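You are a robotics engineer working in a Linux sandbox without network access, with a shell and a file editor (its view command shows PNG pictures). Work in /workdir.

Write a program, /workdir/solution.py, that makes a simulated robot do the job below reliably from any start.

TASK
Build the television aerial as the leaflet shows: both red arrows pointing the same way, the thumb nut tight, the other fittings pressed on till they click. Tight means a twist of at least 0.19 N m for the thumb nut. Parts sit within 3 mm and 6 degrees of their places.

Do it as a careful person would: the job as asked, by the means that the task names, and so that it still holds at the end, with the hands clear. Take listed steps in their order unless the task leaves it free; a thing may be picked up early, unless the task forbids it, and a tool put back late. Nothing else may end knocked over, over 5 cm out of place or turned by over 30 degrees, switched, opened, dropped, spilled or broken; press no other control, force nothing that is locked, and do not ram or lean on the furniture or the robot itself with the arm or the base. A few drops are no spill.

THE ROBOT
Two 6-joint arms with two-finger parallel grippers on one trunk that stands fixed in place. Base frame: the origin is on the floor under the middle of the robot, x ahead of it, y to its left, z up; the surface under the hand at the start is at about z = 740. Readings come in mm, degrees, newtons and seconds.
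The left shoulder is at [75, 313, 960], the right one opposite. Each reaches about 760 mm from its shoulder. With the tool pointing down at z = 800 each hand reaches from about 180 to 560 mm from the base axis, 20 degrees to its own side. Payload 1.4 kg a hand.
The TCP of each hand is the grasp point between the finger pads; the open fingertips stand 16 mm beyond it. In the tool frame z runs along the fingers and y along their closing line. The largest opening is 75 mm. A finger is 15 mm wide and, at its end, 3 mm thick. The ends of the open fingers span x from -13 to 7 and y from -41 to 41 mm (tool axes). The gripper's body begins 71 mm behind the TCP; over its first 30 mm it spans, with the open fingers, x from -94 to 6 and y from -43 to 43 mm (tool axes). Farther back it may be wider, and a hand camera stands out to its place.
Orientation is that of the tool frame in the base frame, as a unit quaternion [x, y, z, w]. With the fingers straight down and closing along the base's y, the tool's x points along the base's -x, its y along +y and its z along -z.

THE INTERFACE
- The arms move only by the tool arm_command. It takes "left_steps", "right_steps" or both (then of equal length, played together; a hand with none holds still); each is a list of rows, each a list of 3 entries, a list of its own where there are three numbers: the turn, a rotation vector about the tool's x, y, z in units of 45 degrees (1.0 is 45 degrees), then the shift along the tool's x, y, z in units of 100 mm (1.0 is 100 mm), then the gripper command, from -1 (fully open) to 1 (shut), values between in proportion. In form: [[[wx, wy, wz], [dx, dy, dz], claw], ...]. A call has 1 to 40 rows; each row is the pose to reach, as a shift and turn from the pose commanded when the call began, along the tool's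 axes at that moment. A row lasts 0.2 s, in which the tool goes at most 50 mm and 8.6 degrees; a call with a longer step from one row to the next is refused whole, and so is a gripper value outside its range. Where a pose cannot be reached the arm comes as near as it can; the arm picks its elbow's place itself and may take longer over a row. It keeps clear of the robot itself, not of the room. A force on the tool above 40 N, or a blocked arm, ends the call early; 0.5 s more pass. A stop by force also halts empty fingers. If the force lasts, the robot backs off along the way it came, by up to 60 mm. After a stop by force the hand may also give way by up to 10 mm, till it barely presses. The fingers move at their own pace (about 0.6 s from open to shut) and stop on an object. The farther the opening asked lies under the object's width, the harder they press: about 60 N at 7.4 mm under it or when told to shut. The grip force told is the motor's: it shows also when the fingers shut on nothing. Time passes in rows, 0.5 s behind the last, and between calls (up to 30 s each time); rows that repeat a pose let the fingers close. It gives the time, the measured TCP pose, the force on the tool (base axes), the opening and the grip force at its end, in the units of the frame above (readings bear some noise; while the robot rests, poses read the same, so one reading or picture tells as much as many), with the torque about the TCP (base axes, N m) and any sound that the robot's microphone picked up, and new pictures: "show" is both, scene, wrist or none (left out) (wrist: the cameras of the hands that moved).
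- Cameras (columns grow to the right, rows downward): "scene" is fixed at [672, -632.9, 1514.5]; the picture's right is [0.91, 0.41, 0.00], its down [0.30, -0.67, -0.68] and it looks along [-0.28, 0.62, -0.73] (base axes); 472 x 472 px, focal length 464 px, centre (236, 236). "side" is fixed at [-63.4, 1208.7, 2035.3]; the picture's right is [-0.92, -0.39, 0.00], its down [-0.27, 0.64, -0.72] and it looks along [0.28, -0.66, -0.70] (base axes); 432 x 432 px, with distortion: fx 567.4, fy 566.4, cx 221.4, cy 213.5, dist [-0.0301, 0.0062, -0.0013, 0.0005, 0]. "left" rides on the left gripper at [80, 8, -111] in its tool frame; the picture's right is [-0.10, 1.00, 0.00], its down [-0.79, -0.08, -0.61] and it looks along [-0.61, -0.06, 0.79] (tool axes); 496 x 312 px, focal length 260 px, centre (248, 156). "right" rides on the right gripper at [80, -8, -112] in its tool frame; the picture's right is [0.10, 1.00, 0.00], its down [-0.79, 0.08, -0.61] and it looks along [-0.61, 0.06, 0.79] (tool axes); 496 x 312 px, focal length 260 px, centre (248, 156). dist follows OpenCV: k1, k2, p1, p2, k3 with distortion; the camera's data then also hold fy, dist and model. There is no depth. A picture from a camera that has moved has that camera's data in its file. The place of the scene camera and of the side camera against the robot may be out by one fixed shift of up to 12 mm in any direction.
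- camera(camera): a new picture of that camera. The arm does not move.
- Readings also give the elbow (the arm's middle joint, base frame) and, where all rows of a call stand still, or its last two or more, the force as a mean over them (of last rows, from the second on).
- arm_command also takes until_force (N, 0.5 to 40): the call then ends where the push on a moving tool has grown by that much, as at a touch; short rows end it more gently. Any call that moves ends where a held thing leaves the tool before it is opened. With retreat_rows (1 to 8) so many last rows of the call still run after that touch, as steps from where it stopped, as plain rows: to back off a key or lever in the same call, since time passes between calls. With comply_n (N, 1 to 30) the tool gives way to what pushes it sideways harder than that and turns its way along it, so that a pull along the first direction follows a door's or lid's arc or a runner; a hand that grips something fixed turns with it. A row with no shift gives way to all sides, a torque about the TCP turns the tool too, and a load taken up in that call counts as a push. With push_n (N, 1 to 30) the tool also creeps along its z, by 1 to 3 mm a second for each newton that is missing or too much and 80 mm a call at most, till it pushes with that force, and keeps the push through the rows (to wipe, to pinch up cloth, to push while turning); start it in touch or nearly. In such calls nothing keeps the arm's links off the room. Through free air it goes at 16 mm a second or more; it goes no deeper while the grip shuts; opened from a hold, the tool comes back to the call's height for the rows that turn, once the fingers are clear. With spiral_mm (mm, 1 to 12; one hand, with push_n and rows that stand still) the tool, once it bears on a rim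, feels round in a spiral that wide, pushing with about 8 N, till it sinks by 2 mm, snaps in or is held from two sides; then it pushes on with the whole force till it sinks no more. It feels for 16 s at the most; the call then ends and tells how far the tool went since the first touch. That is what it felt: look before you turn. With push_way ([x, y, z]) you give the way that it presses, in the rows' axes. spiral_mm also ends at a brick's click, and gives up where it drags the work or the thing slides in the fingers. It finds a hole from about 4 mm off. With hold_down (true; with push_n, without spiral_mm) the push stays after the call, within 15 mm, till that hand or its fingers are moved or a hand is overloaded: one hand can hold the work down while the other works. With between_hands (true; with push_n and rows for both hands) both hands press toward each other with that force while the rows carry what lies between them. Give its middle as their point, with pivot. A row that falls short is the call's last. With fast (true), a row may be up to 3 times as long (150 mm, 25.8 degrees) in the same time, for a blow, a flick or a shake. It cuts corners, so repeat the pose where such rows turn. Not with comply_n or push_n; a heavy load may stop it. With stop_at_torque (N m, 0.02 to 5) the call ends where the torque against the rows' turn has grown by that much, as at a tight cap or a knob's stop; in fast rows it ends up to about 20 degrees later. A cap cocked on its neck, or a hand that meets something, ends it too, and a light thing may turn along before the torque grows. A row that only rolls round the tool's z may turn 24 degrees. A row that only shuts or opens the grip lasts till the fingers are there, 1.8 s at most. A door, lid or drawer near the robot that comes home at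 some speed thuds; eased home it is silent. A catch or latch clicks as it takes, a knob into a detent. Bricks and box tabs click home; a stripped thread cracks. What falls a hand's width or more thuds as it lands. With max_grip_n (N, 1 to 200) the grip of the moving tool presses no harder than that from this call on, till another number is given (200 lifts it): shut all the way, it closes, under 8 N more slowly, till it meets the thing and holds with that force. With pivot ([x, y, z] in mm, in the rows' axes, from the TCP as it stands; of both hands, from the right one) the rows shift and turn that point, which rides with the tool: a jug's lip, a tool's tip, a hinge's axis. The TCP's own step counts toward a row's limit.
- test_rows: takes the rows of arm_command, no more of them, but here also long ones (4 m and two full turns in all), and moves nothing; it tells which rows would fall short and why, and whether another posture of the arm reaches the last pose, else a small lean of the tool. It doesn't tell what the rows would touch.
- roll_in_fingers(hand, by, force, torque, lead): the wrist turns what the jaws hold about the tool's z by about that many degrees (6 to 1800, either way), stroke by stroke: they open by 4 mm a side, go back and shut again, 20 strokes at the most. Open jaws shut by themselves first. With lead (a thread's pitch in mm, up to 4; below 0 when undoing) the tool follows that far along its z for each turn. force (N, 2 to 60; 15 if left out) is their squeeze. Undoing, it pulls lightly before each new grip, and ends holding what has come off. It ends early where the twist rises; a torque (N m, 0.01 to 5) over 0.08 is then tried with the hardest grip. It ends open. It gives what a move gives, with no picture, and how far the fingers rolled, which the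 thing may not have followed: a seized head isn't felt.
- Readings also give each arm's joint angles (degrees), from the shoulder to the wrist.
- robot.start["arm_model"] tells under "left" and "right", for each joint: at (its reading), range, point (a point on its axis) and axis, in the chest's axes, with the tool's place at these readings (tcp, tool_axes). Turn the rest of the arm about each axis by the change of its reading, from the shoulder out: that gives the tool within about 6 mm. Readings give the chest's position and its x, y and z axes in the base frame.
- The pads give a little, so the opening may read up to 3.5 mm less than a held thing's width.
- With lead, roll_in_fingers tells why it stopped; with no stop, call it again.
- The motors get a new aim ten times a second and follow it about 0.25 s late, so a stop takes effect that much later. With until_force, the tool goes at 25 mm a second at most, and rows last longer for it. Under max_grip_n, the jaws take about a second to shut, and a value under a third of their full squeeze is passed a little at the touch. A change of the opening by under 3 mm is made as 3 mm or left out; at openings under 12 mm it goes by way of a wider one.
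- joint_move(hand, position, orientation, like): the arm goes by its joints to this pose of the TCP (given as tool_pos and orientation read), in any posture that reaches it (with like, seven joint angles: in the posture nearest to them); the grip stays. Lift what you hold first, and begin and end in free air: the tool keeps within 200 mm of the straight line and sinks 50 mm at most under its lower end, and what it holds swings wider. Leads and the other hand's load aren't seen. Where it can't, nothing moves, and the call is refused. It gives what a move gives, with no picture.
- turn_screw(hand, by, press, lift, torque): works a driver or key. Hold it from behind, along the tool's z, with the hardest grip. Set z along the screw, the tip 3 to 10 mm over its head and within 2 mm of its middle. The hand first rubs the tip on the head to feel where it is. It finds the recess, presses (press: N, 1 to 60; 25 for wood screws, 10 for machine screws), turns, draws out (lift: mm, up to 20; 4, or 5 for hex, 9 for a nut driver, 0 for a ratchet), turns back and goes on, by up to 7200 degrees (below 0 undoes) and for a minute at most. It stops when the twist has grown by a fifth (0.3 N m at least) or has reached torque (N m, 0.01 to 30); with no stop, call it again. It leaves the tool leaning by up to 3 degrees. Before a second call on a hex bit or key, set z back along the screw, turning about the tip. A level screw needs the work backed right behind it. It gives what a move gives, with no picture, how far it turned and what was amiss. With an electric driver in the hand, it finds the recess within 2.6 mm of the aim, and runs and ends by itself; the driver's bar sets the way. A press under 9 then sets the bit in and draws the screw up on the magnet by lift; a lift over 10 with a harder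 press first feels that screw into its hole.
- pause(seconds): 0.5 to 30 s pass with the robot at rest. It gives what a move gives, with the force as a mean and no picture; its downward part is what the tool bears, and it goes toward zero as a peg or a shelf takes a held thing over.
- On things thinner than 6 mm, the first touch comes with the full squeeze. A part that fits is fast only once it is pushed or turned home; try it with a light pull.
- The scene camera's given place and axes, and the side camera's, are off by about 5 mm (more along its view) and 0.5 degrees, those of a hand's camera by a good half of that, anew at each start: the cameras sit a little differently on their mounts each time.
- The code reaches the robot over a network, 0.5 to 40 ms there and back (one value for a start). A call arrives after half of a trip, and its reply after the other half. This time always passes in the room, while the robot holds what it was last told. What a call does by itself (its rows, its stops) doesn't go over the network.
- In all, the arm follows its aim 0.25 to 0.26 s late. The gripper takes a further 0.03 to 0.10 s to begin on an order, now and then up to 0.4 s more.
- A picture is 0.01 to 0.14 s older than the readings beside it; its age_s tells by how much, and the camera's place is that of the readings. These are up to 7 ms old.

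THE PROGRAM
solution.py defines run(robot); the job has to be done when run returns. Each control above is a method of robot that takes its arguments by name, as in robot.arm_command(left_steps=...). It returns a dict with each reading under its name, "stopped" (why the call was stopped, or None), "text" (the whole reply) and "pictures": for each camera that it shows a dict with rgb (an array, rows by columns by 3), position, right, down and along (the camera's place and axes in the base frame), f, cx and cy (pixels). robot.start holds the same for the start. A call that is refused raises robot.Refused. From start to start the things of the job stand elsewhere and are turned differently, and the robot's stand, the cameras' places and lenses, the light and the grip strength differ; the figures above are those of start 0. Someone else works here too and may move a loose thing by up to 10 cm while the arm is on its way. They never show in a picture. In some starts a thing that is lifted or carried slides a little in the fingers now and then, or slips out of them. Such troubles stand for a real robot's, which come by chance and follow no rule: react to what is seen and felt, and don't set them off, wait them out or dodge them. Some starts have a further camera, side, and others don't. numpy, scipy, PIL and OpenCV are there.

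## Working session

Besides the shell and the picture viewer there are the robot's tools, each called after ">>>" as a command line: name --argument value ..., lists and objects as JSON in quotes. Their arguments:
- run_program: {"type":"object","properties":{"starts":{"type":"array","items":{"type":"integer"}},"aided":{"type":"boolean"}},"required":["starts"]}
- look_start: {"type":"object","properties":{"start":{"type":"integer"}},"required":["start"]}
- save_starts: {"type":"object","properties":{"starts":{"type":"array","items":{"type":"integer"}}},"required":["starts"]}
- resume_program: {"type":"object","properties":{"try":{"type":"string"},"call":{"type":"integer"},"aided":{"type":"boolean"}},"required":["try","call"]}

Start 0 reads:
t: 0.0
left_tool_pos: [234.0, 496.5, 964.8]
left_orientation: [-0.001, 1.0, 0.007, -0.001]
left_ft_force: [-0.5, -0.5, -0.2]
left_torque: [-0.02, -0.03, 0.02]
left_width: 75.1
left_gripper_force: 0.0
left_joint angles: [-41.7, 4.4, 0.0, 103.6, 71.6, 90.6, -41.6]
left_elbow: [90.0, 326.9, 1223.0]
right_tool_pos: [284.4, -428.2, 962.4]
right_orientation: [0.0, 1.0, -0.006, 0.0]
right_ft_force: [0.4, -0.2, -0.7]
right_torque: [-0.02, 0.0, 0.01]
right_width: 75.1
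right_gripper_force: 0.0
right_joint angles: [-25.2, 5.4, 0.0, 102.9, 71.3, 90.7, -25.2]
right_elbow: [100.9, -319.2, 1223.0]
chest position: [-0.2, -0.1, 960.1]
chest axes: [[1.0, 0.0, 0.0], [0.0, 1.0, 0.0], [0.0, 0.0, 1.0]]
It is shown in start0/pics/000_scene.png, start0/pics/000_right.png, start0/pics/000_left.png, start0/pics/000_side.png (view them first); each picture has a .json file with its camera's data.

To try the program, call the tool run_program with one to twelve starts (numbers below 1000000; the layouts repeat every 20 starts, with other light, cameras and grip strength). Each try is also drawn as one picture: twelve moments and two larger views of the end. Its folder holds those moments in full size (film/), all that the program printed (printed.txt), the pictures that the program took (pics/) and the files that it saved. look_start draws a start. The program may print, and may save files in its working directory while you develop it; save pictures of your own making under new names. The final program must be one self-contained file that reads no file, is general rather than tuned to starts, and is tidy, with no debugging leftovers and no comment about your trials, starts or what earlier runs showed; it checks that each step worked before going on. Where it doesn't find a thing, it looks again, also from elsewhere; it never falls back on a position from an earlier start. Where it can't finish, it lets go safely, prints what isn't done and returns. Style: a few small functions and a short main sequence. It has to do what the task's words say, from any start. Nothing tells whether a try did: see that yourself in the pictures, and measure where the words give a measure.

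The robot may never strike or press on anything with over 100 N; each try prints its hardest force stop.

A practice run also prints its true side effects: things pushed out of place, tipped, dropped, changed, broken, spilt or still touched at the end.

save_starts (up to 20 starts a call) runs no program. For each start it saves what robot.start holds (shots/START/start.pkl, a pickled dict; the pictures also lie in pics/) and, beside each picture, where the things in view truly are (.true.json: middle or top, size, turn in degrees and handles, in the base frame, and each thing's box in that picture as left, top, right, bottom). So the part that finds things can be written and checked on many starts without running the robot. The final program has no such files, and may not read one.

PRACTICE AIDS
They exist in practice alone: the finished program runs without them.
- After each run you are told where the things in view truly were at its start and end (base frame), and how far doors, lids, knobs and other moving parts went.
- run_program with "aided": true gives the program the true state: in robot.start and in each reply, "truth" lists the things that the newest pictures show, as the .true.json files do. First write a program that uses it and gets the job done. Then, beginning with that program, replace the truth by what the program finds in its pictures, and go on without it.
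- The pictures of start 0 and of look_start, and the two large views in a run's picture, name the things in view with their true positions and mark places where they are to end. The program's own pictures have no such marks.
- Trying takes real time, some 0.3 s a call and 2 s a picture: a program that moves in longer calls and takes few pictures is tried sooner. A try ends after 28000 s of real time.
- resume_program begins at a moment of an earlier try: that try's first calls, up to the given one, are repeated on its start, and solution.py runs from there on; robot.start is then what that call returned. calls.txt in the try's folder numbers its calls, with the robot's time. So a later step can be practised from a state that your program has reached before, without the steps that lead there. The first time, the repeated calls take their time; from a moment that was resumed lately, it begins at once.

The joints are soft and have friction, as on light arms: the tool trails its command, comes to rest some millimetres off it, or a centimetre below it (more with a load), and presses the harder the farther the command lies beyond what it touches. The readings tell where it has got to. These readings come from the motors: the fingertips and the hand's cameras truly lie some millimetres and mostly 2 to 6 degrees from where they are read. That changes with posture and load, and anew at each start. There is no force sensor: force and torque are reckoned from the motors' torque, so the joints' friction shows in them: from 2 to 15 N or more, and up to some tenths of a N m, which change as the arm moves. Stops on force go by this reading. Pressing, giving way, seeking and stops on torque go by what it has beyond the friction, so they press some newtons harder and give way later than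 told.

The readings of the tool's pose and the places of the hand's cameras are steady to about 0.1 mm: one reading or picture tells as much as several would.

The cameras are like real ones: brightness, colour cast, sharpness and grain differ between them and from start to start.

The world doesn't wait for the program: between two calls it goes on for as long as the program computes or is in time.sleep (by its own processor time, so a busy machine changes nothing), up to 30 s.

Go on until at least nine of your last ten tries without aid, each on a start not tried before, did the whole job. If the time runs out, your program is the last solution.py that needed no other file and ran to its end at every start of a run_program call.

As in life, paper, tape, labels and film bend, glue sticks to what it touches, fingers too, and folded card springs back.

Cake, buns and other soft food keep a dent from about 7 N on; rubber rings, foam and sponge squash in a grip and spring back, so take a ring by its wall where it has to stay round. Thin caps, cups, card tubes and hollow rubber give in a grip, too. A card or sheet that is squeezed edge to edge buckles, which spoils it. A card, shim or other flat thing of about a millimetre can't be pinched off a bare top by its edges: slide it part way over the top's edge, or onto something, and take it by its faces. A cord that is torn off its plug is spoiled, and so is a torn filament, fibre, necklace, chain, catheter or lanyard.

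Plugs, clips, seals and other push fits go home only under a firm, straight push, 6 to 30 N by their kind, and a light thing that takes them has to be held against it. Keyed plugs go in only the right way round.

```bash
cd /workdir; ls -laR . | head -50; for f in start0/pics/*.json; do echo $f; cat $f; echo; done; nproc; free -g; python3 -c "import cv2, scipy, numpy, sys; print(cv2.__version__, scipy.__version__, numpy.__version__, sys.version)"
```

```text
.:
total 16
drwxr-xr-x  4 agent agent 4096 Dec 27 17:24 .
drwxr-xr-x 22 root  root  4096 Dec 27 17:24 ..
drwxr-xr-x  2 agent agent 4096 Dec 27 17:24 pics
drwxr-xr-x  3 agent agent 4096 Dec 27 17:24 start0

./pics:
total 8
drwxr-xr-x 2 agent agent 4096 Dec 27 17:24 .
drwxr-xr-x 4 agent agent 4096 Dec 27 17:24 ..

./start0:
total 12
drwxr-xr-x 3 agent agent 4096 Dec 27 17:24 .
drwxr-xr-x 4 agent agent 4096 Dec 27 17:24 ..
drwxr-xr-x 2 agent agent 4096 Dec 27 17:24 pics

./start0/pics:
total 1024
drwxr-xr-x 2 agent agent   4096 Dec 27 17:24 .
drwxr-xr-x 3 agent agent   4096 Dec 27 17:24 ..
-rw-r--r-- 1 agent agent    196 Jan  1  1970 000_left.json
-rw-r--r-- 1 agent agent 180438 Jan  1  1970 000_left.png
-rw-r--r-- 1 agent agent    194 Jan  1  1970 000_right.json
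-rw-r--r-- 1 agent agent 235567 Jan  1  1970 000_right.png
-rw-r--r-- 1 agent agent    195 Jan  1  1970 000_scene.json
-rw-r--r-- 1 agent agent 306820 Jan  1  1970 000_scene.png
-rw-r--r-- 1 agent agent    277 Jan  1  1970 000_side.json
-rw-r--r-- 1 agent agent 292530 Jan  1  1970 000_side.png
start0/pics/000_left.json
{"position": [153.7, 503.9, 1076.2], "right": [0.0945, 0.9955, 0.0135], "down": [0.7885, -0.0832, 0.6095], "along": [0.6078, -0.047, -0.7927], "f": 259.5, "cx": 248.0, "cy": 156.0, "age_s": 0.101}
start0/pics/000_right.json
{"position": [204.7, -434.3, 1073.7], "right": [-0.0983, 0.9951, -0.0132], "down": [0.7877, 0.0858, 0.61], "along": [0.6082, 0.0496, -0.7923], "f": 259.5, "cx": 248.0, "cy": 156.0, "age_s": 0.1}
start0/pics/000_scene.json
{"position": [672.0, -632.9, 1514.5], "right": [0.9105, 0.4136, 0.0], "down": [0.303, -0.6671, -0.6806], "along": [-0.2815, 0.6196, -0.7327], "f": 463.8, "cx": 236.0, "cy": 236.0, "age_s": 0.105}
start0/pics/000_side.json
{"position": [-63.4, 1208.7, 2035.3], "right": [-0.9205, -0.3908, 0.0], "down": [-0.2727, 0.6424, -0.7162], "along": [0.2799, -0.6593, -0.6979], "f": 567.4, "cx": 221.4, "cy": 213.5, "fy": 566.4, "dist": [-0.0301, 0.0062, -0.0013, 0.0005, 0], "model": "radial", "age_s": 0.105}
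2
               total        used        free      shared  buff/cache   available
Mem:               3           0           3           0           0           3
Swap:              0           0           0
4.12.0 1.16.1 2.3.5 3.13.15 (main, Aug  5 2026, 12:25:43) [GCC 15.3.0]
```

View /workdir/start0/pics/000_scene.png

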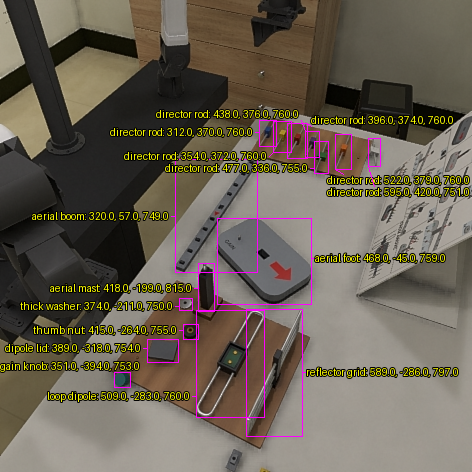

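View /workdir/start0/pics/000_right.png

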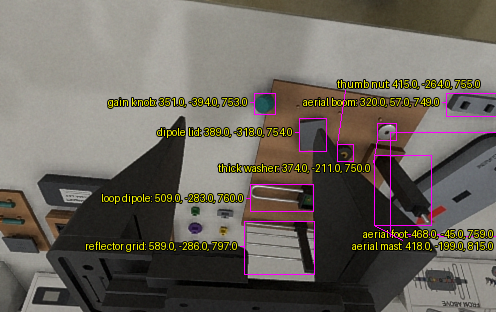

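View /workdir/start0/pics/000_left.png

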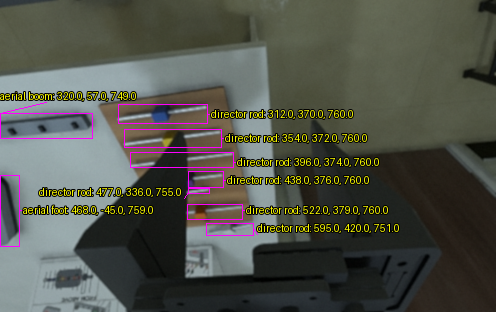

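View /workdir/start0/pics/000_side.png

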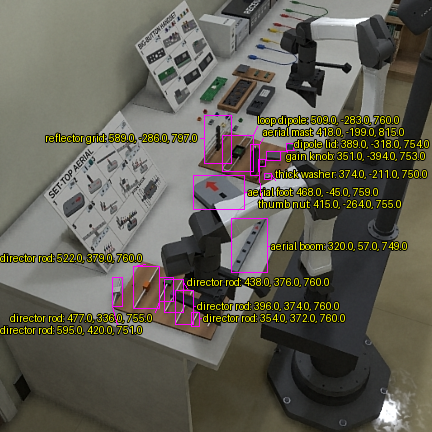

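>>> save_starts --starts '[0,1,2,3,4,5,6,7,8,9,10,11,12,13,14,15,16,17,18,19]'

```text
shots/0: start.pkl, pics/000_scene.true.json, pics/000_right.true.json, pics/000_left.true.json, pics/000_side.true.json
shots/1: start.pkl, pics/000_scene.true.json, pics/000_right.true.json, pics/000_left.true.json, pics/000_side.true.json
shots/2: start.pkl, pics/000_scene.true.json, pics/000_right.true.json, pics/000_left.true.json, pics/000_side.true.json
shots/3: start.pkl, pics/000_scene.true.json, pics/000_right.true.json, pics/000_left.true.json, pics/000_side.true.json
shots/4: start.pkl, pics/000_scene.true.json, pics/000_right.true.json, pics/000_left.true.json, pics/000_side.true.json
shots/5: start.pkl, pics/000_scene.true.json, pics/000_right.true.json, pics/000_left.true.json, pics/000_side.true.json
shots/6: start.pkl, pics/000_scene.true.json, pics/000_right.true.json, pics/000_left.true.json, pics/000_side.true.json
shots/7: start.pkl, pics/000_scene.true.json, pics/000_right.true.json, pics/000_left.true.json, pics/000_side.true.json
shots/8: start.pkl, pics/000_scene.true.json, pics/000_right.true.json, pics/000_left.true.json, pics/000_side.true.json
shots/9: start.pkl, pics/000_scene.true.json, pics/000_right.true.json, pics/000_left.true.json, pics/000_side.true.json
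shots/10: start.pkl, pics/000_scene.true.json, pics/000_right.true.json, pics/000_left.true.json, pics/000_side.true.json
shots/11: start.pkl, pics/000_scene.true.json, pics/000_right.true.json, pics/000_left.true.json, pics/000_side.true.json
shots/12: start.pkl, pics/000_scene.true.json, pics/000_right.true.json, pics/000_left.true.json, pics/000_side.true.json
shots/13: start.pkl, pics/000_scene.true.json, pics/000_right.true.json, pics/000_left.true.json, pics/000_side.true.json
shots/14: start.pkl, pics/000_scene.true.json, pics/000_right.true.json, pics/000_left.true.json, pics/000_side.true.json
shots/15: start.pkl, pics/000_scene.true.json, pics/000_right.true.json, pics/000_left.true.json, pics/000_side.true.json
shots/16: start.pkl, pics/000_scene.true.json, pics/000_right.true.json, pics/000_left.true.json, pics/000_side.true.json
shots/17: start.pkl, pics/000_scene.true.json, pics/000_right.true.json, pics/000_left.true.json, pics/000_side.true.json
shots/18: start.pkl, pics/000_scene.true.json, pics/000_right.true.json, pics/000_left.true.json, pics/000_side.true.json
shots/19: start.pkl, pics/000_scene.true.json, pics/000_right.true.json, pics/000_left.true.json, pics/000_side.true.json
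```

>>> look_start --start 1

```text
t: 0.0
left_tool_pos: [363.0, 296.8, 965.0]
left_orientation: [-0.001, 1.0, 0.003, -0.003]
left_ft_force: [0.2, 1.2, 0.2]
left_torque: [0.0, -0.01, 0.06]
left_width: 75.1
left_gripper_force: 0.1
left_joint angles: [0.7, 16.8, 0.0, 88.7, 74.8, 90.3, 0.7]
left_elbow: [155.8, 299.2, 1212.9]
right_tool_pos: [271.0, -26.9, 965.7]
right_orientation: [-0.001, 1.0, 0.002, -0.001]
right_ft_force: [0.0, 0.3, -0.1]
right_torque: [-0.01, 0.0, -0.02]
right_width: 75.1
right_gripper_force: 0.0
right_joint angles: [46.9, 22.5, 0.0, 80.8, 76.7, 89.8, 46.7]
right_elbow: [143.0, -212.3, 1204.1]
chest position: [0.2, 0.1, 959.9]
chest axes: [[1.0, 0.0004, 0.0], [-0.0004, 1.0, 0.0], [0.0, 0.0, 1.0]]
pictures: runs/002_start1/pics/000_scene.png, runs/002_start1/pics/000_right.png, runs/002_start1/pics/000_left.png, runs/002_start1/pics/000_side.png
```

```bash
cd /workdir; cat shots/0/pics/000_scene.true.json; echo; ls shots/0/pics; python3 -c "
import pickle
d=pickle.load(open('shots/0/start.pkl','rb'))
for k,v in d.items():
    if k=='pictures':
        for c,p in v.items(): print(c,{kk:(vv if kk!='rgb' else vv.shape) for kk,vv in p.items()})
    else: print(k,v)
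"
```

```text
{"time_s": 0.0, "things": [{"name": "aerial foot", "centre": [468.0, -45.0, 759.0], "size": [204.0, 124.0, 39.0], "yaw": -29.0, "tilt": 0, "foot_top_z": [740.0, 779.0], "box": [217, 218, 311, 304]}, {"name": "aerial boom", "centre": [320.0, 57.0, 749.0], "size": [390.0, 22.0, 19.0], "yaw": -90.0, "tilt": 0, "foot_top_z": [740.0, 759.0], "box": [175, 159, 257, 272]}, {"name": "thick washer", "centre": [374.0, -211.0, 750.0], "size": [25.0, 25.0, 5.0], "yaw": -1.0, "tilt": 0, "foot_top_z": [748.0, 753.0], "box": [179, 298, 192, 310]}, {"name": "aerial mast", "centre": [418.0, -199.0, 815.0], "size": [25.0, 16.0, 134.0], "yaw": -92.0, "tilt": 0, "foot_top_z": [748.0, 881.0], "box": [198, 263, 214, 311]}, {"name": "gain knob", "centre": [351.0, -394.0, 753.0], "size": [23.0, 23.0, 16.0], "yaw": -172.0, "tilt": 32, "foot_top_z": [739.0, 767.0], "box": [114, 372, 130, 387]}, {"name": "thumb nut", "centre": [415.0, -264.0, 755.0], "size": [27.0, 27.0, 14.0], "yaw": -33.0, "tilt": 0, "foot_top_z": [748.0, 762.0], "box": [183, 324, 198, 339]}, {"name": "reflector grid", "centre": [589.0, -286.0, 797.0], "size": [14.0, 214.0, 98.0], "yaw": -2.0, "tilt": 0, "foot_top_z": [748.0, 846.0], "box": [246, 309, 302, 436]}, {"name": "loop dipole", "centre": [509.0, -283.0, 760.0], "size": [36.0, 221.0, 24.0], "yaw": -2.0, "tilt": 0, "foot_top_z": [748.0, 772.0], "box": [196, 310, 264, 417]}, {"name": "dipole lid", "centre": [389.0, -318.0, 754.0], "size": [36.0, 48.0, 13.0], "yaw": 106.0, "tilt": 0, "foot_top_z": [748.0, 761.0], "box": [147, 339, 178, 362]}, {"name": "director rod", "centre": [396.0, 374.0, 760.0], "size": [14.0, 171.0, 24.0], "yaw": 2.0, "tilt": 0, "foot_top_z": [748.0, 772.0], "box": [287, 123, 307, 158]}, {"name": "director rod", "centre": [522.0, 379.0,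 760.0], "size": [14.0, 161.0, 24.0], "yaw": 2.0, "tilt": 0, "foot_top_z": [748.0, 772.0], "box": [335, 134, 351, 169]}, {"name": "director rod", "centre": [354.0, 372.0, 760.0], "size": [14.0, 151.0, 24.0], "yaw": 2.0, "tilt": 0, "foot_top_z": [748.0, 772.0], "box": [273, 121, 291, 152]}, {"name": "director rod", "centre": [477.0, 336.0, 755.0], "size": [14.0, 141.0, 24.0], "yaw": 4.0, "tilt": 90, "foot_top_z": [748.0, 762.0], "box": [314, 141, 328, 173]}, {"name": "director rod", "centre": [312.0, 370.0, 760.0], "size": [14.0, 131.0, 24.0], "yaw": 2.0, "tilt": 0, "foot_top_z": [748.0, 772.0], "box": [259, 120, 276, 146]}, {"name": "director rod", "centre": [438.0, 376.0, 760.0], "size": [14.0, 121.0, 24.0], "yaw": 2.0, "tilt": 0, "foot_top_z": [748.0, 772.0], "box": [305, 131, 319, 157]}, {"name": "director rod", "centre": [595.0, 420.0, 751.0], "size": [14.0, 111.0, 24.0], "yaw": 4.0, "tilt": 73, "foot_top_z": [736.0, 766.0], "box": [368, 138, 380, 166]}]}
000_left.json
000_left.png
000_left.true.json
000_right.json
000_right.png
000_right.true.json
000_scene.json
000_scene.png
000_scene.true.json
000_side.json
000_side.png
000_side.true.json
stopped None
text t: 0.0
left_tool_pos: [234.0, 496.5, 964.8]
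left_orientation: [-0.001, 1.0, 0.007, -0.001]
left_ft_force: [-0.5, -0.5, -0.2]
left_torque: [-0.02, -0.03, 0.02]
left_width: 75.1
left_gripper_force: 0.0
left_joint angles: [-41.7, 4.4, 0.0, 103.6, 71.6, 90.6, -41.6]
left_elbow: [90.0, 326.9, 1223.0]
right_tool_pos: [284.4, -428.2, 962.4]
right_orientation: [0.0, 1.0, -0.006, 0.0]
right_ft_force: [0.4, -0.2, -0.7]
right_torque: [-0.02, 0.0, 0.01]
right_width: 75.1
right_gripper_force: 0.0
right_joint angles: [-25.2, 5.4, 0.0, 102.9, 71.3, 90.7, -25.2]
right_elbow: [100.9, -319.2, 1223.0]
chest position: [-0.2, -0.1, 960.1]
chest axes: [[1.0, 0.0, 0.0], [0.0, 1.0, 0.0], [0.0, 0.0, 1.0]]
t 0.0
left_tool_pos [234.0, 496.5, 964.8]
left_orientation [-0.001, 1.0, 0.007, -0.001]
left_ft_force [-0.5, -0.5, -0.2]
left_torque [-0.02, -0.03, 0.02]
left_width 75.1
left_gripper_force 0.0
left_joint angles [-41.7, 4.4, 0.0, 103.6, 71.6, 90.6, -41.6]
left_elbow [90.0, 326.9, 1223.0]
right_tool_pos [284.4, -428.2, 962.4]
right_orientation [0.0, 1.0, -0.006, 0.0]
right_ft_force [0.4, -0.2, -0.7]
right_torque [-0.02, 0.0, 0.01]
right_width 75.1
right_gripper_force 0.0
right_joint angles [-25.2, 5.4, 0.0, 102.9, 71.3, 90.7, -25.2]
right_elbow [100.9, -319.2, 1223.0]
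chest position [-0.2, -0.1, 960.1]
chest axes [[1.0, 0.0, 0.0], [0.0, 1.0, 0.0], [0.0, 0.0, 1.0]]
scene {'position': array([ 672. , -632.9, 1514.5]), 'right': array([0.9105, 0.4136, 0.    ]), 'down': array([ 0.303 , -0.6671, -0.6806]), 'along': array([-0.2815,  0.6196, -0.7327]), 'f': 463.8, 'cx': 236.0, 'cy': 236.0, 'age_s': 0.105, 'rgb': (472, 472, 3)}
right {'position': array([ 204.7, -434.3, 1073.7]), 'right': array([-0.0983,  0.9951, -0.0132]), 'down': array([0.7877, 0.0858, 0.61  ]), 'along': array([ 0.6082,  0.0496, -0.7923]), 'f': 259.5, 'cx': 248.0, 'cy': 156.0, 'age_s': 0.1, 'rgb': (312, 496, 3)}
left {'position': array([ 153.7,  503.9, 1076.2]), 'right': array([0.0945, 0.9955, 0.0135]), 'down': array([ 0.7885, -0.0832,  0.6095]), 'along': array([ 0.6078, -0.047 , -0.7927]), 'f': 259.5, 'cx': 248.0, 'cy': 156.0, 'age_s': 0.101, 'rgb': (312, 496, 3)}
side {'position': array([ -63.4, 1208.7, 2035.3]), 'right': array([-0.9205, -0.3908,  0.    ]), 'down': array([-0.2727,  0.6424, -0.7162]), 'along': array([ 0.2799, -0.6593, -0.6979]), 'f': 567.4, 'cx': 221.4, 'cy': 213.5, 'fy': 566.4, 'dist': array([-0.0301,  0.0062, -0.0013,  0.0005,  0.    ]), 'model': 'radial', 'age_s': 0.105, 'rgb': (432, 432, 3)}
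arm_model {'left': {'at': [-41.7, 4.36, 0.0, 103.59, 71.58, 90.65, -41.58], 'range': [[-148.0, 173.0], [-88.0, 118.0], [0.0, 0.0], [2.0, 175.0], [-88.0, 88.0], [2.0, 178.0], [-118.0, 118.0]], 'point': [[60.0, 300.0, -40.9], [74.9, 313.3, 0.0], [74.9, 313.3, 0.0], [89.9, 326.7, 263.2], [277.8, 494.0, 244.8], [307.7, 520.7, 171.1], [278.1, 494.9, 135.5]], 'axis': [[0.0, 0.0, -1.0], [-0.6653, 0.7466, 0.0], [0.0, 0.0, 0.0], [-0.6653, 0.7466, 0.0], [-0.6653, 0.7466, 0.0], [0.7466, 0.6653, 0.0082], [0.0014, -0.0139, 0.9999]], 'slides': [False, False, False, False, False, False, False], 'tcp': [234.0, 496.6, 4.6], 'tool_axes': [[-1.0, -0.0023, 0.0014], [-0.0023, 0.9999, 0.0139], [-0.0014, 0.0139, -0.9999]]}, 'right': {'at': [-25.17, 5.44, 0.0, 102.94, 71.35, 90.69, -25.16], 'range': [[-148.0, 173.0], [-88.0, 118.0], [0.0, 0.0], [2.0, 175.0], [-88.0, 88.0], [2.0, 178.0], [-118.0, 118.0]], 'point': [[60.0, -300.0, -40.9], [78.1, -308.5, 0.0], [78.1, -308.5, 0.0], [100.8, -319.1, 262.8], [328.3, -426.0, 242.5], [364.4, -443.0, 168.7], [328.6, -426.7, 133.2]], 'axis': [[0.0, 0.0, 1.0], [0.4252, 0.9051, 0.0], [0.0, 0.0, 0.0], [0.4252, 0.9051, 0.0], [0.4252, 0.9051, 0.0], [-0.9051, 0.4252, -0.0048], [-0.0008, -0.0129, -0.9999]], 'slides': [False, False, False, False, False, False, False], 'tcp': [284.5, -428.4, 2.2], 'tool_axes': [[-1.0, 0.0001, 0.0008], [0.0, 0.9999, -0.0129], [-0.0008, -0.0129, -0.9999]]}}
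```

View /workdir/runs/002_start1/pics/000_scene.png

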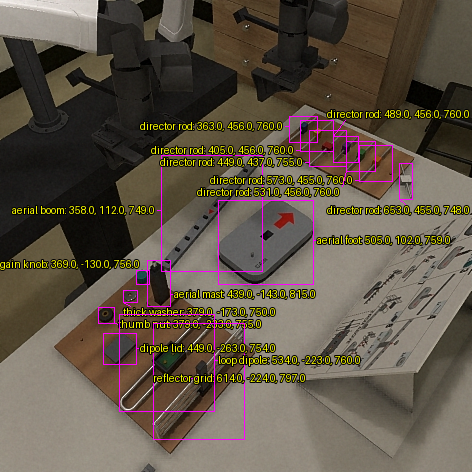

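```bash
cd /workdir; mkdir -p v tools; cat > tools/tab.py <<'E'
import json,glob,pickle,sys
for s in range(20):
    th={}
    for f in glob.glob(f'shots/{s}/pics/*.true.json'):
        for t in json.load(open(f))['things']:
            th[(t['name'],tuple(t['size']))]=t
    d=pickle.load(open(f'shots/{s}/start.pkl','rb'))
    print('start',s,list(d.keys())[-5:],d['left_tool_pos'],d['right_tool_pos'],d['scene']['position'],d['scene']['f'], d['left']['f'],d['left']['rgb'].shape)
    for k in sorted(th):
        t=th[k]
        print('   ',t['name'],t['size'],t['centre'],t['yaw'],t['tilt'],t['foot_top_z'])
E
python3 tools/tab.py | head -150
python3 - <<'E'
import pickle,cv2
d=pickle.load(open('/workdir/shots/0/start.pkl','rb'))
for c in ['scene','side','left','right']:
    cv2.imwrite(f'/workdir/v/s0_{c}.png',cv2.resize(d[c]['rgb'][:,:,::-1],None,fx=3,fy=3,interpolation=cv2.INTER_CUBIC))
E
```

```text
Traceback (most recent call last):
  File "/workdir/tools/tab.py", line 8, in <module>
    print('start',s,list(d.keys())[-5:],d['left_tool_pos'],d['right_tool_pos'],d['scene']['position'],d['scene']['f'], d['left']['f'],d['left']['rgb'].shape)
                                                                               ~^^^^^^^^^
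KeyError: 'scene'
Traceback (most recent call last):
  File "<stdin>", line 4, in <module>
KeyError: 'scene'
```

View /workdir/v/s0_scene.png

```text
The path /workdir/v/s0_scene.png does not exist. Please provide a valid path.
```

View /workdir/v/s0_side.png

```text
The path /workdir/v/s0_side.png does not exist. Please provide a valid path.
```

```bash
cd /workdir; sed -i "s/d\['scene'\]/d['pictures']['scene']/g; s/d\['left'\]/d['pictures']['left']/g; s/list(d.keys())\[-5:\]/list(d['pictures'])/" tools/tab.py
python3 tools/tab.py | head -130
python3 - <<'E'
import pickle,cv2
d=pickle.load(open('/workdir/shots/0/start.pkl','rb'))['pictures']
for c in ['scene','side','left','right']:
    cv2.imwrite(f'/workdir/v/s0_{c}.png',cv2.resize(d[c]['rgb'][:,:,::-1],None,fx=3,fy=3,interpolation=cv2.INTER_CUBIC))
E
```

```text
start 0 ['scene', 'right', 'left', 'side'] [234.0, 496.5, 964.8] [284.4, -428.2, 962.4] [ 672.  -632.9 1514.5] 463.8 259.5 (312, 496, 3)
    aerial boom [390.0, 22.0, 19.0] [320.0, 57.0, 749.0] -90.0 0 [740.0, 759.0]
    aerial foot [204.0, 124.0, 39.0] [468.0, -45.0, 759.0] -29.0 0 [740.0, 779.0]
    aerial mast [25.0, 16.0, 134.0] [418.0, -199.0, 815.0] -92.0 0 [748.0, 881.0]
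    dipole lid [36.0, 48.0, 13.0] [389.0, -318.0, 754.0] 106.0 0 [748.0, 761.0]
    director rod [14.0, 111.0, 24.0] [595.0, 420.0, 751.0] 4.0 73 [736.0, 766.0]
    director rod [14.0, 121.0, 24.0] [438.0, 376.0, 760.0] 2.0 0 [748.0, 772.0]
    director rod [14.0, 131.0, 24.0] [312.0, 370.0, 760.0] 2.0 0 [748.0, 772.0]
    director rod [14.0, 141.0, 24.0] [477.0, 336.0, 755.0] 4.0 90 [748.0, 762.0]
    director rod [14.0, 151.0, 24.0] [354.0, 372.0, 760.0] 2.0 0 [748.0, 772.0]
    director rod [14.0, 161.0, 24.0] [522.0, 379.0, 760.0] 2.0 0 [748.0, 772.0]
    director rod [14.0, 171.0, 24.0] [396.0, 374.0, 760.0] 2.0 0 [748.0, 772.0]
    gain knob [23.0, 23.0, 16.0] [351.0, -394.0, 753.0] -172.0 32 [739.0, 767.0]
    loop dipole [36.0, 221.0, 24.0] [509.0, -283.0, 760.0] -2.0 0 [748.0, 772.0]
    reflector grid [14.0, 214.0, 98.0] [589.0, -286.0, 797.0] -2.0 0 [748.0, 846.0]
    thick washer [25.0, 25.0, 5.0] [374.0, -211.0, 750.0] -1.0 0 [748.0, 753.0]
    thumb nut [27.0, 27.0, 14.0] [415.0, -264.0, 755.0] -33.0 0 [748.0, 762.0]
start 1 ['scene', 'right', 'left', 'side'] [363.0, 296.8, 965.0] [271.0, -26.9, 965.7] [ 853.8 -431.6 1548.6] 478.9 259.5 (312, 496, 3)
    aerial boom [390.0, 22.0, 19.0] [358.0, 112.0, 749.0] -82.0 0 [740.0, 759.0]
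    aerial foot [204.0, 124.0, 39.0] [505.0, 102.0, 759.0] 85.0 0 [740.0, 779.0]
    aerial mast [25.0, 16.0, 134.0] [439.0, -143.0, 815.0] -90.0 0 [748.0, 881.0]
    dipole lid [36.0, 48.0, 13.0] [449.0, -263.0, 754.0] 0.0 0 [748.0, 761.0]
    director rod [14.0, 111.0, 24.0] [653.0, 455.0, 748.0] -50.0 90 [736.0, 760.0]
    director rod [14.0, 121.0, 24.0] [489.0, 456.0, 760.0] 0.0 0 [748.0, 772.0]
    director rod [14.0, 131.0, 24.0] [363.0, 456.0, 760.0] 0.0 0 [748.0, 772.0]
    director rod [14.0, 141.0, 24.0] [531.0, 456.0, 760.0] 0.0 0 [748.0, 772.0]
    director rod [14.0, 151.0, 24.0] [405.0, 456.0, 760.0] 0.0 0 [748.0, 772.0]
    director rod [14.0, 161.0, 24.0] [573.0, 455.0, 760.0] 0.0 0 [748.0, 772.0]
    director rod [14.0, 171.0, 24.0] [449.0, 437.0, 755.0] 180.0 90 [748.0, 762.0]
    gain knob [23.0, 23.0, 16.0] [369.0, -130.0, 756.0] -44.0 0 [748.0, 764.0]
    loop dipole [36.0, 221.0, 24.0] [534.0, -223.0, 760.0] 0.0 0 [748.0, 772.0]
    reflector grid [14.0, 214.0, 98.0] [614.0, -224.0, 797.0] 0.0 0 [748.0, 846.0]
    thick washer [25.0, 25.0, 5.0] [379.0, -173.0, 750.0] 90.0 0 [748.0, 753.0]
    thumb nut [27.0, 27.0, 14.0] [379.0, -233.0, 755.0] 90.0 0 [748.0, 762.0]
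start 2 ['scene', 'right', 'left', 'side'] [358.1, 267.7, 965.9] [270.3, -28.1, 986.8] [ 914.  -714.2 1763.5] 648.4 259.5 (312, 496, 3)
    aerial boom [390.0, 22.0, 19.0] [321.0, 117.0, 749.0] -91.0 0 [740.0, 759.0]
    aerial foot [204.0, 124.0, 39.0] [509.0, 52.0, 759.0] -76.0 0 [740.0, 779.0]
    aerial mast [25.0, 16.0, 134.0] [385.0, -140.0, 815.0] -91.0 0 [748.0, 881.0]
    dipole lid [36.0, 48.0, 13.0] [393.0, -260.0, 754.0] -1.0 0 [748.0, 761.0]
    director rod [14.0, 111.0, 24.0] [574.0, 381.0, 755.0] 166.0 90 [748.0, 762.0]
    director rod [14.0, 121.0, 24.0] [443.0, 426.0, 760.0] 2.0 0 [748.0, 772.0]
    director rod [14.0, 131.0, 24.0] [317.0, 422.0, 760.0] 2.0 0 [748.0, 772.0]
    director rod [14.0, 141.0, 24.0] [480.0, 442.0, 755.0] 24.0 90 [748.0, 762.0]
    director rod [14.0, 151.0, 24.0] [359.0, 423.0, 760.0] 2.0 0 [748.0, 772.0]
    director rod [14.0, 161.0, 24.0] [527.0, 428.0, 760.0] 2.0 0 [748.0, 772.0]
    director rod [14.0, 171.0, 24.0] [401.0, 425.0, 760.0] 2.0 0 [748.0, 772.0]
    gain knob [23.0, 23.0, 16.0] [423.0, -345.0, 748.0] -151.0 0 [740.0, 756.0]
    loop dipole [36.0, 221.0, 24.0] [479.0, -221.0, 760.0] -1.0 0 [748.0, 772.0]
    reflector grid [14.0, 214.0, 98.0] [559.0, -222.0, 797.0] -1.0 0 [748.0, 846.0]
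    thick washer [25.0, 25.0, 5.0] [336.0, -275.0, 750.0] 162.0 0 [748.0, 753.0]
    thumb nut [27.0, 27.0, 14.0] [369.0, -201.0, 755.0] -33.0 0 [748.0, 762.0]
start 3 ['scene', 'right', 'left', 'side'] [295.4, 154.9, 1014.6] [258.1, -82.9, 1005.9] [ 764.4 -990.5 1550. ] 648.4 259.5 (312, 496, 3)
    aerial boom [390.0, 22.0, 19.0] [214.0, -3.0, 749.0] -93.0 0 [740.0, 759.0]
    aerial foot [204.0, 124.0, 39.0] [379.0, -1.0, 759.0] 125.0 0 [740.0, 779.0]
    aerial mast [25.0, 16.0, 134.0] [280.0, -248.0, 815.0] -90.0 0 [748.0, 881.0]
    dipole lid [36.0, 48.0, 13.0] [314.0, -319.0, 754.0] 106.0 0 [748.0, 761.0]
    director rod [14.0, 111.0, 24.0] [464.0, 325.0, 760.0] -6.0 0 [748.0, 772.0]
    director rod [14.0, 121.0, 24.0] [338.0, 338.0, 760.0] -6.0 0 [748.0, 772.0]
    director rod [14.0, 131.0, 24.0] [213.0, 352.0, 760.0] -6.0 0 [748.0, 772.0]
    director rod [14.0, 141.0, 24.0] [380.0, 334.0, 760.0] -6.0 0 [748.0, 772.0]
    director rod [14.0, 151.0, 24.0] [257.0, 300.0, 755.0] 170.0 90 [748.0, 762.0]
    director rod [14.0, 161.0, 24.0] [422.0, 330.0, 760.0] -6.0 0 [748.0, 772.0]
    director rod [14.0, 171.0, 24.0] [297.0, 343.0, 760.0] -6.0 0 [748.0, 772.0]
    gain knob [23.0, 23.0, 16.0] [324.0, -226.0, 756.0] 103.0 0 [748.0, 764.0]
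    loop dipole [36.0, 221.0, 24.0] [375.0, -328.0, 760.0] 0.0 0 [748.0, 772.0]
    reflector grid [14.0, 214.0, 98.0] [455.0, -328.0, 797.0] 0.0 0 [748.0, 846.0]
    thick washer [25.0, 25.0, 5.0] [220.0, -278.0, 750.0] 90.0 0 [748.0, 753.0]
    thumb nut [27.0, 27.0, 14.0] [220.0, -338.0, 755.0] 90.0 0 [748.0, 762.0]
start 4 ['scene', 'right', 'left', 'side'] [325.7, 331.0, 966.1] [305.8, -381.9, 963.4] [ 686.4 -639.8 1373.2] 508.7 259.5 (312, 496, 3)
    aerial boom [390.0, 22.0, 19.0] [222.0, 107.0, 749.0] -89.0 0 [740.0, 759.0]
    aerial foot [204.0, 124.0, 39.0] [387.0, 46.0, 759.0] -133.0 0 [740.0, 779.0]
    aerial mast [25.0, 16.0, 134.0] [280.0, -148.0, 815.0] -90.0 0 [748.0, 881.0]
    dipole lid [36.0, 48.0, 13.0] [322.0, -190.0, 754.0] 177.0 0 [748.0, 761.0]
    director rod [14.0, 111.0, 24.0] [500.0, 420.0, 747.0] 14.0 90 [740.0, 754.0]
    director rod [14.0, 121.0, 24.0] [342.0, 417.0, 760.0] -2.0 0 [748.0, 772.0]
    director rod [14.0, 131.0, 24.0] [216.0, 422.0, 760.0] -2.0 0 [748.0, 772.0]
    director rod [14.0, 141.0, 24.0] [374.0, 401.0, 755.0] -6.0 90 [748.0, 762.0]
    director rod [14.0, 151.0, 24.0] [263.0, 461.0, 755.0] 173.0 90 [748.0, 762.0]
    director rod [14.0, 161.0, 24.0] [426.0, 413.0, 760.0] -2.0 0 [748.0, 772.0]
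    director rod [14.0, 171.0, 24.0] [306.0, 474.0, 755.0] 6.0 90 [748.0, 762.0]
    gain knob [23.0, 23.0, 16.0] [208.0, -356.0, 748.0] -52.0 0 [740.0, 756.0]
    loop dipole [36.0, 221.0, 24.0] [375.0, -228.0, 760.0] 0.0 0 [748.0, 772.0]
    reflector grid [14.0, 214.0, 98.0] [455.0, -228.0, 797.0] 0.0 0 [748.0, 846.0]
    thick washer [25.0, 25.0, 5.0] [220.0, -178.0, 750.0] 90.0 0 [748.0, 753.0]
    thumb nut [27.0, 27.0, 14.0] [220.0, -238.0, 755.0] 90.0 0 [748.0, 762.0]
start 5 ['scene', 'right', 'left', 'side'] [329.3, 217.5, 965.3] [263.9, -66.9, 965.5] [ 596.5 -473.2 1675.2] 520.9 259.5 (312, 496, 3)
    aerial boom [390.0, 22.0, 19.0] [267.0, 8.0, 749.0] -87.0 0 [740.0, 759.0]
    aerial foot [204.0, 124.0, 39.0] [456.0, -41.0, 759.0] -52.0 0 [740.0, 779.0]
    aerial mast [25.0, 16.0, 134.0] [330.0, -248.0, 815.0] -90.0 0 [748.0, 881.0]
    dipole lid [36.0, 48.0, 13.0] [325.0, -322.0, 754.0] 171.0 0 [748.0, 761.0]
    director rod [14.0, 111.0, 24.0] [540.0, 338.0, 755.0] -5.0 90 [748.0, 762.0]
    director rod [14.0, 121.0, 24.0] [396.0, 323.0, 760.0] -5.0 0 [748.0, 772.0]
    director rod [14.0, 131.0, 24.0] [232.0, 367.0, 747.0] -3.0 90 [740.0, 754.0]
    director rod [14.0, 141.0, 24.0] [438.0, 320.0, 760.0] -5.0 0 [748.0, 772.0]
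    director rod [14.0, 151.0, 24.0] [313.0, 331.0, 760.0] -5.0 0 [748.0, 772.0]
    director rod [14.0, 161.0, 24.0] [480.0, 316.0, 760.0] -5.0 0 [748.0, 772.0]
    director rod [14.0, 171.0, 24.0] [355.0, 327.0, 760.0] -5.0 0 [748.0, 772.0]
    gain knob [23.0, 23.0, 16.0] [254.0, -211.0, 753.0] -2.0 33 [740.0, 766.0]
    loop dipole [36.0, 221.0, 24.0] [420.0, -296.0, 760.0] 165.0 0 [748.0, 772.0]
    reflector grid [14.0, 214.0, 98.0] [505.0, -328.0, 797.0] 0.0 0 [748.0, 846.0]
    thick washer [25.0, 25.0, 5.0] [334.0, -392.0, 750.0] 133.0 0 [748.0, 753.0]
    thumb nut [27.0, 27.0, 14.0] [270.0, -338.0, 755.0] 90.0 0 [748.0, 762.0]
start 6 ['scene', 'right', 'left', 'side'] [323.4, 329.9, 1031.0] [272.9, -12.3, 965.1] [ -51.2  812.6 1377.7] 464.2 259.5 (312, 496, 3)
    aerial boom [390.0, 22.0, 19.0] [264.0, 116.0, 749.0] -86.0 0 [740.0, 759.0]
    aerial foot [204.0, 124.0, 39.0] [452.0, 180.0, 759.0] 176.0 0 [740.0, 779.0]
    aerial mast [25.0, 16.0, 134.0] [346.0, -139.0, 815.0] -91.0 0 [748.0, 881.0]
    dipole lid [36.0, 48.0, 13.0] [376.0, -234.0, 754.0] -124.0 0 [748.0, 761.0]
    director rod [14.0, 111.0, 24.0] [535.0, 502.0, 751.0] -27.0 69 [739.0, 764.0]
    director rod [14.0, 121.0, 24.0] [377.0, 430.0, 760.0] 1.0 0 [748.0, 772.0]
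    director rod [14.0, 131.0, 24.0] [251.0, 427.0, 760.0] 1.0 0 [748.0, 772.0]
    director rod [14.0, 141.0, 24.0] [419.0, 431.0, 760.0] 1.0 0 [748.0, 772.0]
    director rod [14.0, 151.0, 24.0] [293.0, 428.0, 760.0] 1.0 0 [748.0, 772.0]
    director rod [14.0, 161.0, 24.0] [461.0, 432.0, 760.0] 1.0 0 [748.0, 772.0]
    director rod [14.0, 171.0, 24.0] [335.0, 429.0, 760.0] 1.0 0 [748.0, 772.0]
    gain knob [23.0, 23.0, 16.0] [340.0, -351.0, 752.0] 90.0 90 [740.0, 763.0]
    loop dipole [36.0, 221.0, 24.0] [440.0, -221.0, 760.0] -1.0 0 [748.0, 772.0]
    reflector grid [14.0, 214.0, 98.0] [520.0, -223.0, 797.0] -1.0 0 [748.0, 846.0]
    thick washer [25.0, 25.0, 5.0] [286.0, -168.0, 750.0] 89.0 0 [748.0, 753.0]
    thumb nut [27.0, 27.0, 14.0] [284.0, -228.0, 755.0] 89.0 0 [748.0, 762.0]
start 7 ['scene', 'right', 'left', 'side'] [324.8, 223.7, 965.0] [275.4, -441.4, 963.4] [  727.9 -1022.8  1740.7] 639.8 259.5 (312, 496, 3)
    aerial boom [390.0, 22.0, 19.0] [321.0, -43.0, 749.0] -89.0 0 [740.0, 759.0]
    aerial foot [204.0, 124.0, 39.0] [487.0, 31.0, 759.0] 67.0 0 [740.0, 779.0]
    aerial mast [25.0, 16.0, 134.0] [380.0, -298.0, 815.0] -90.0 0 [748.0, 881.0]
    dipole lid [36.0, 48.0, 13.0] [397.0, -442.0, 754.0] 10.0 0 [748.0, 761.0]
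    director rod [14.0, 111.0, 24.0] [611.0, 360.0, 747.0] -141.0 90 [740.0, 754.0]
    director rod [14.0, 121.0, 24.0] [435.0, 291.0, 760.0] -8.0 0 [748.0, 772.0]
    director rod [14.0, 131.0, 24.0] [289.0, 334.0, 753.0] 172.0 125 [740.0, 766.0]
    director rod [14.0, 141.0, 24.0] [477.0, 286.0, 760.0] -8.0 0 [748.0, 772.0]
    director rod [14.0, 151.0, 24.0] [362.0, 349.0, 755.0] 178.0 90 [748.0, 762.0]
    director rod [14.0, 161.0, 24.0] [519.0, 280.0, 760.0] -8.0 0 [748.0, 772.0]Traceback (most recent call last):
  File "/workdir/tools/tab.py", line 11, in <module>
    print('   ',t['name'],t['size'],t['centre'],t['yaw'],t['tilt'],t['foot_top_z'])
    ~~~~~^^^^^^^^^^^^^^^^^^^^^^^^^^^^^^^^^^^^^^^^^^^^^^^^^^^^^^^^^^^^^^^^^^^^^^^^^^
BrokenPipeError: [Errno 32] Broken pipe
```

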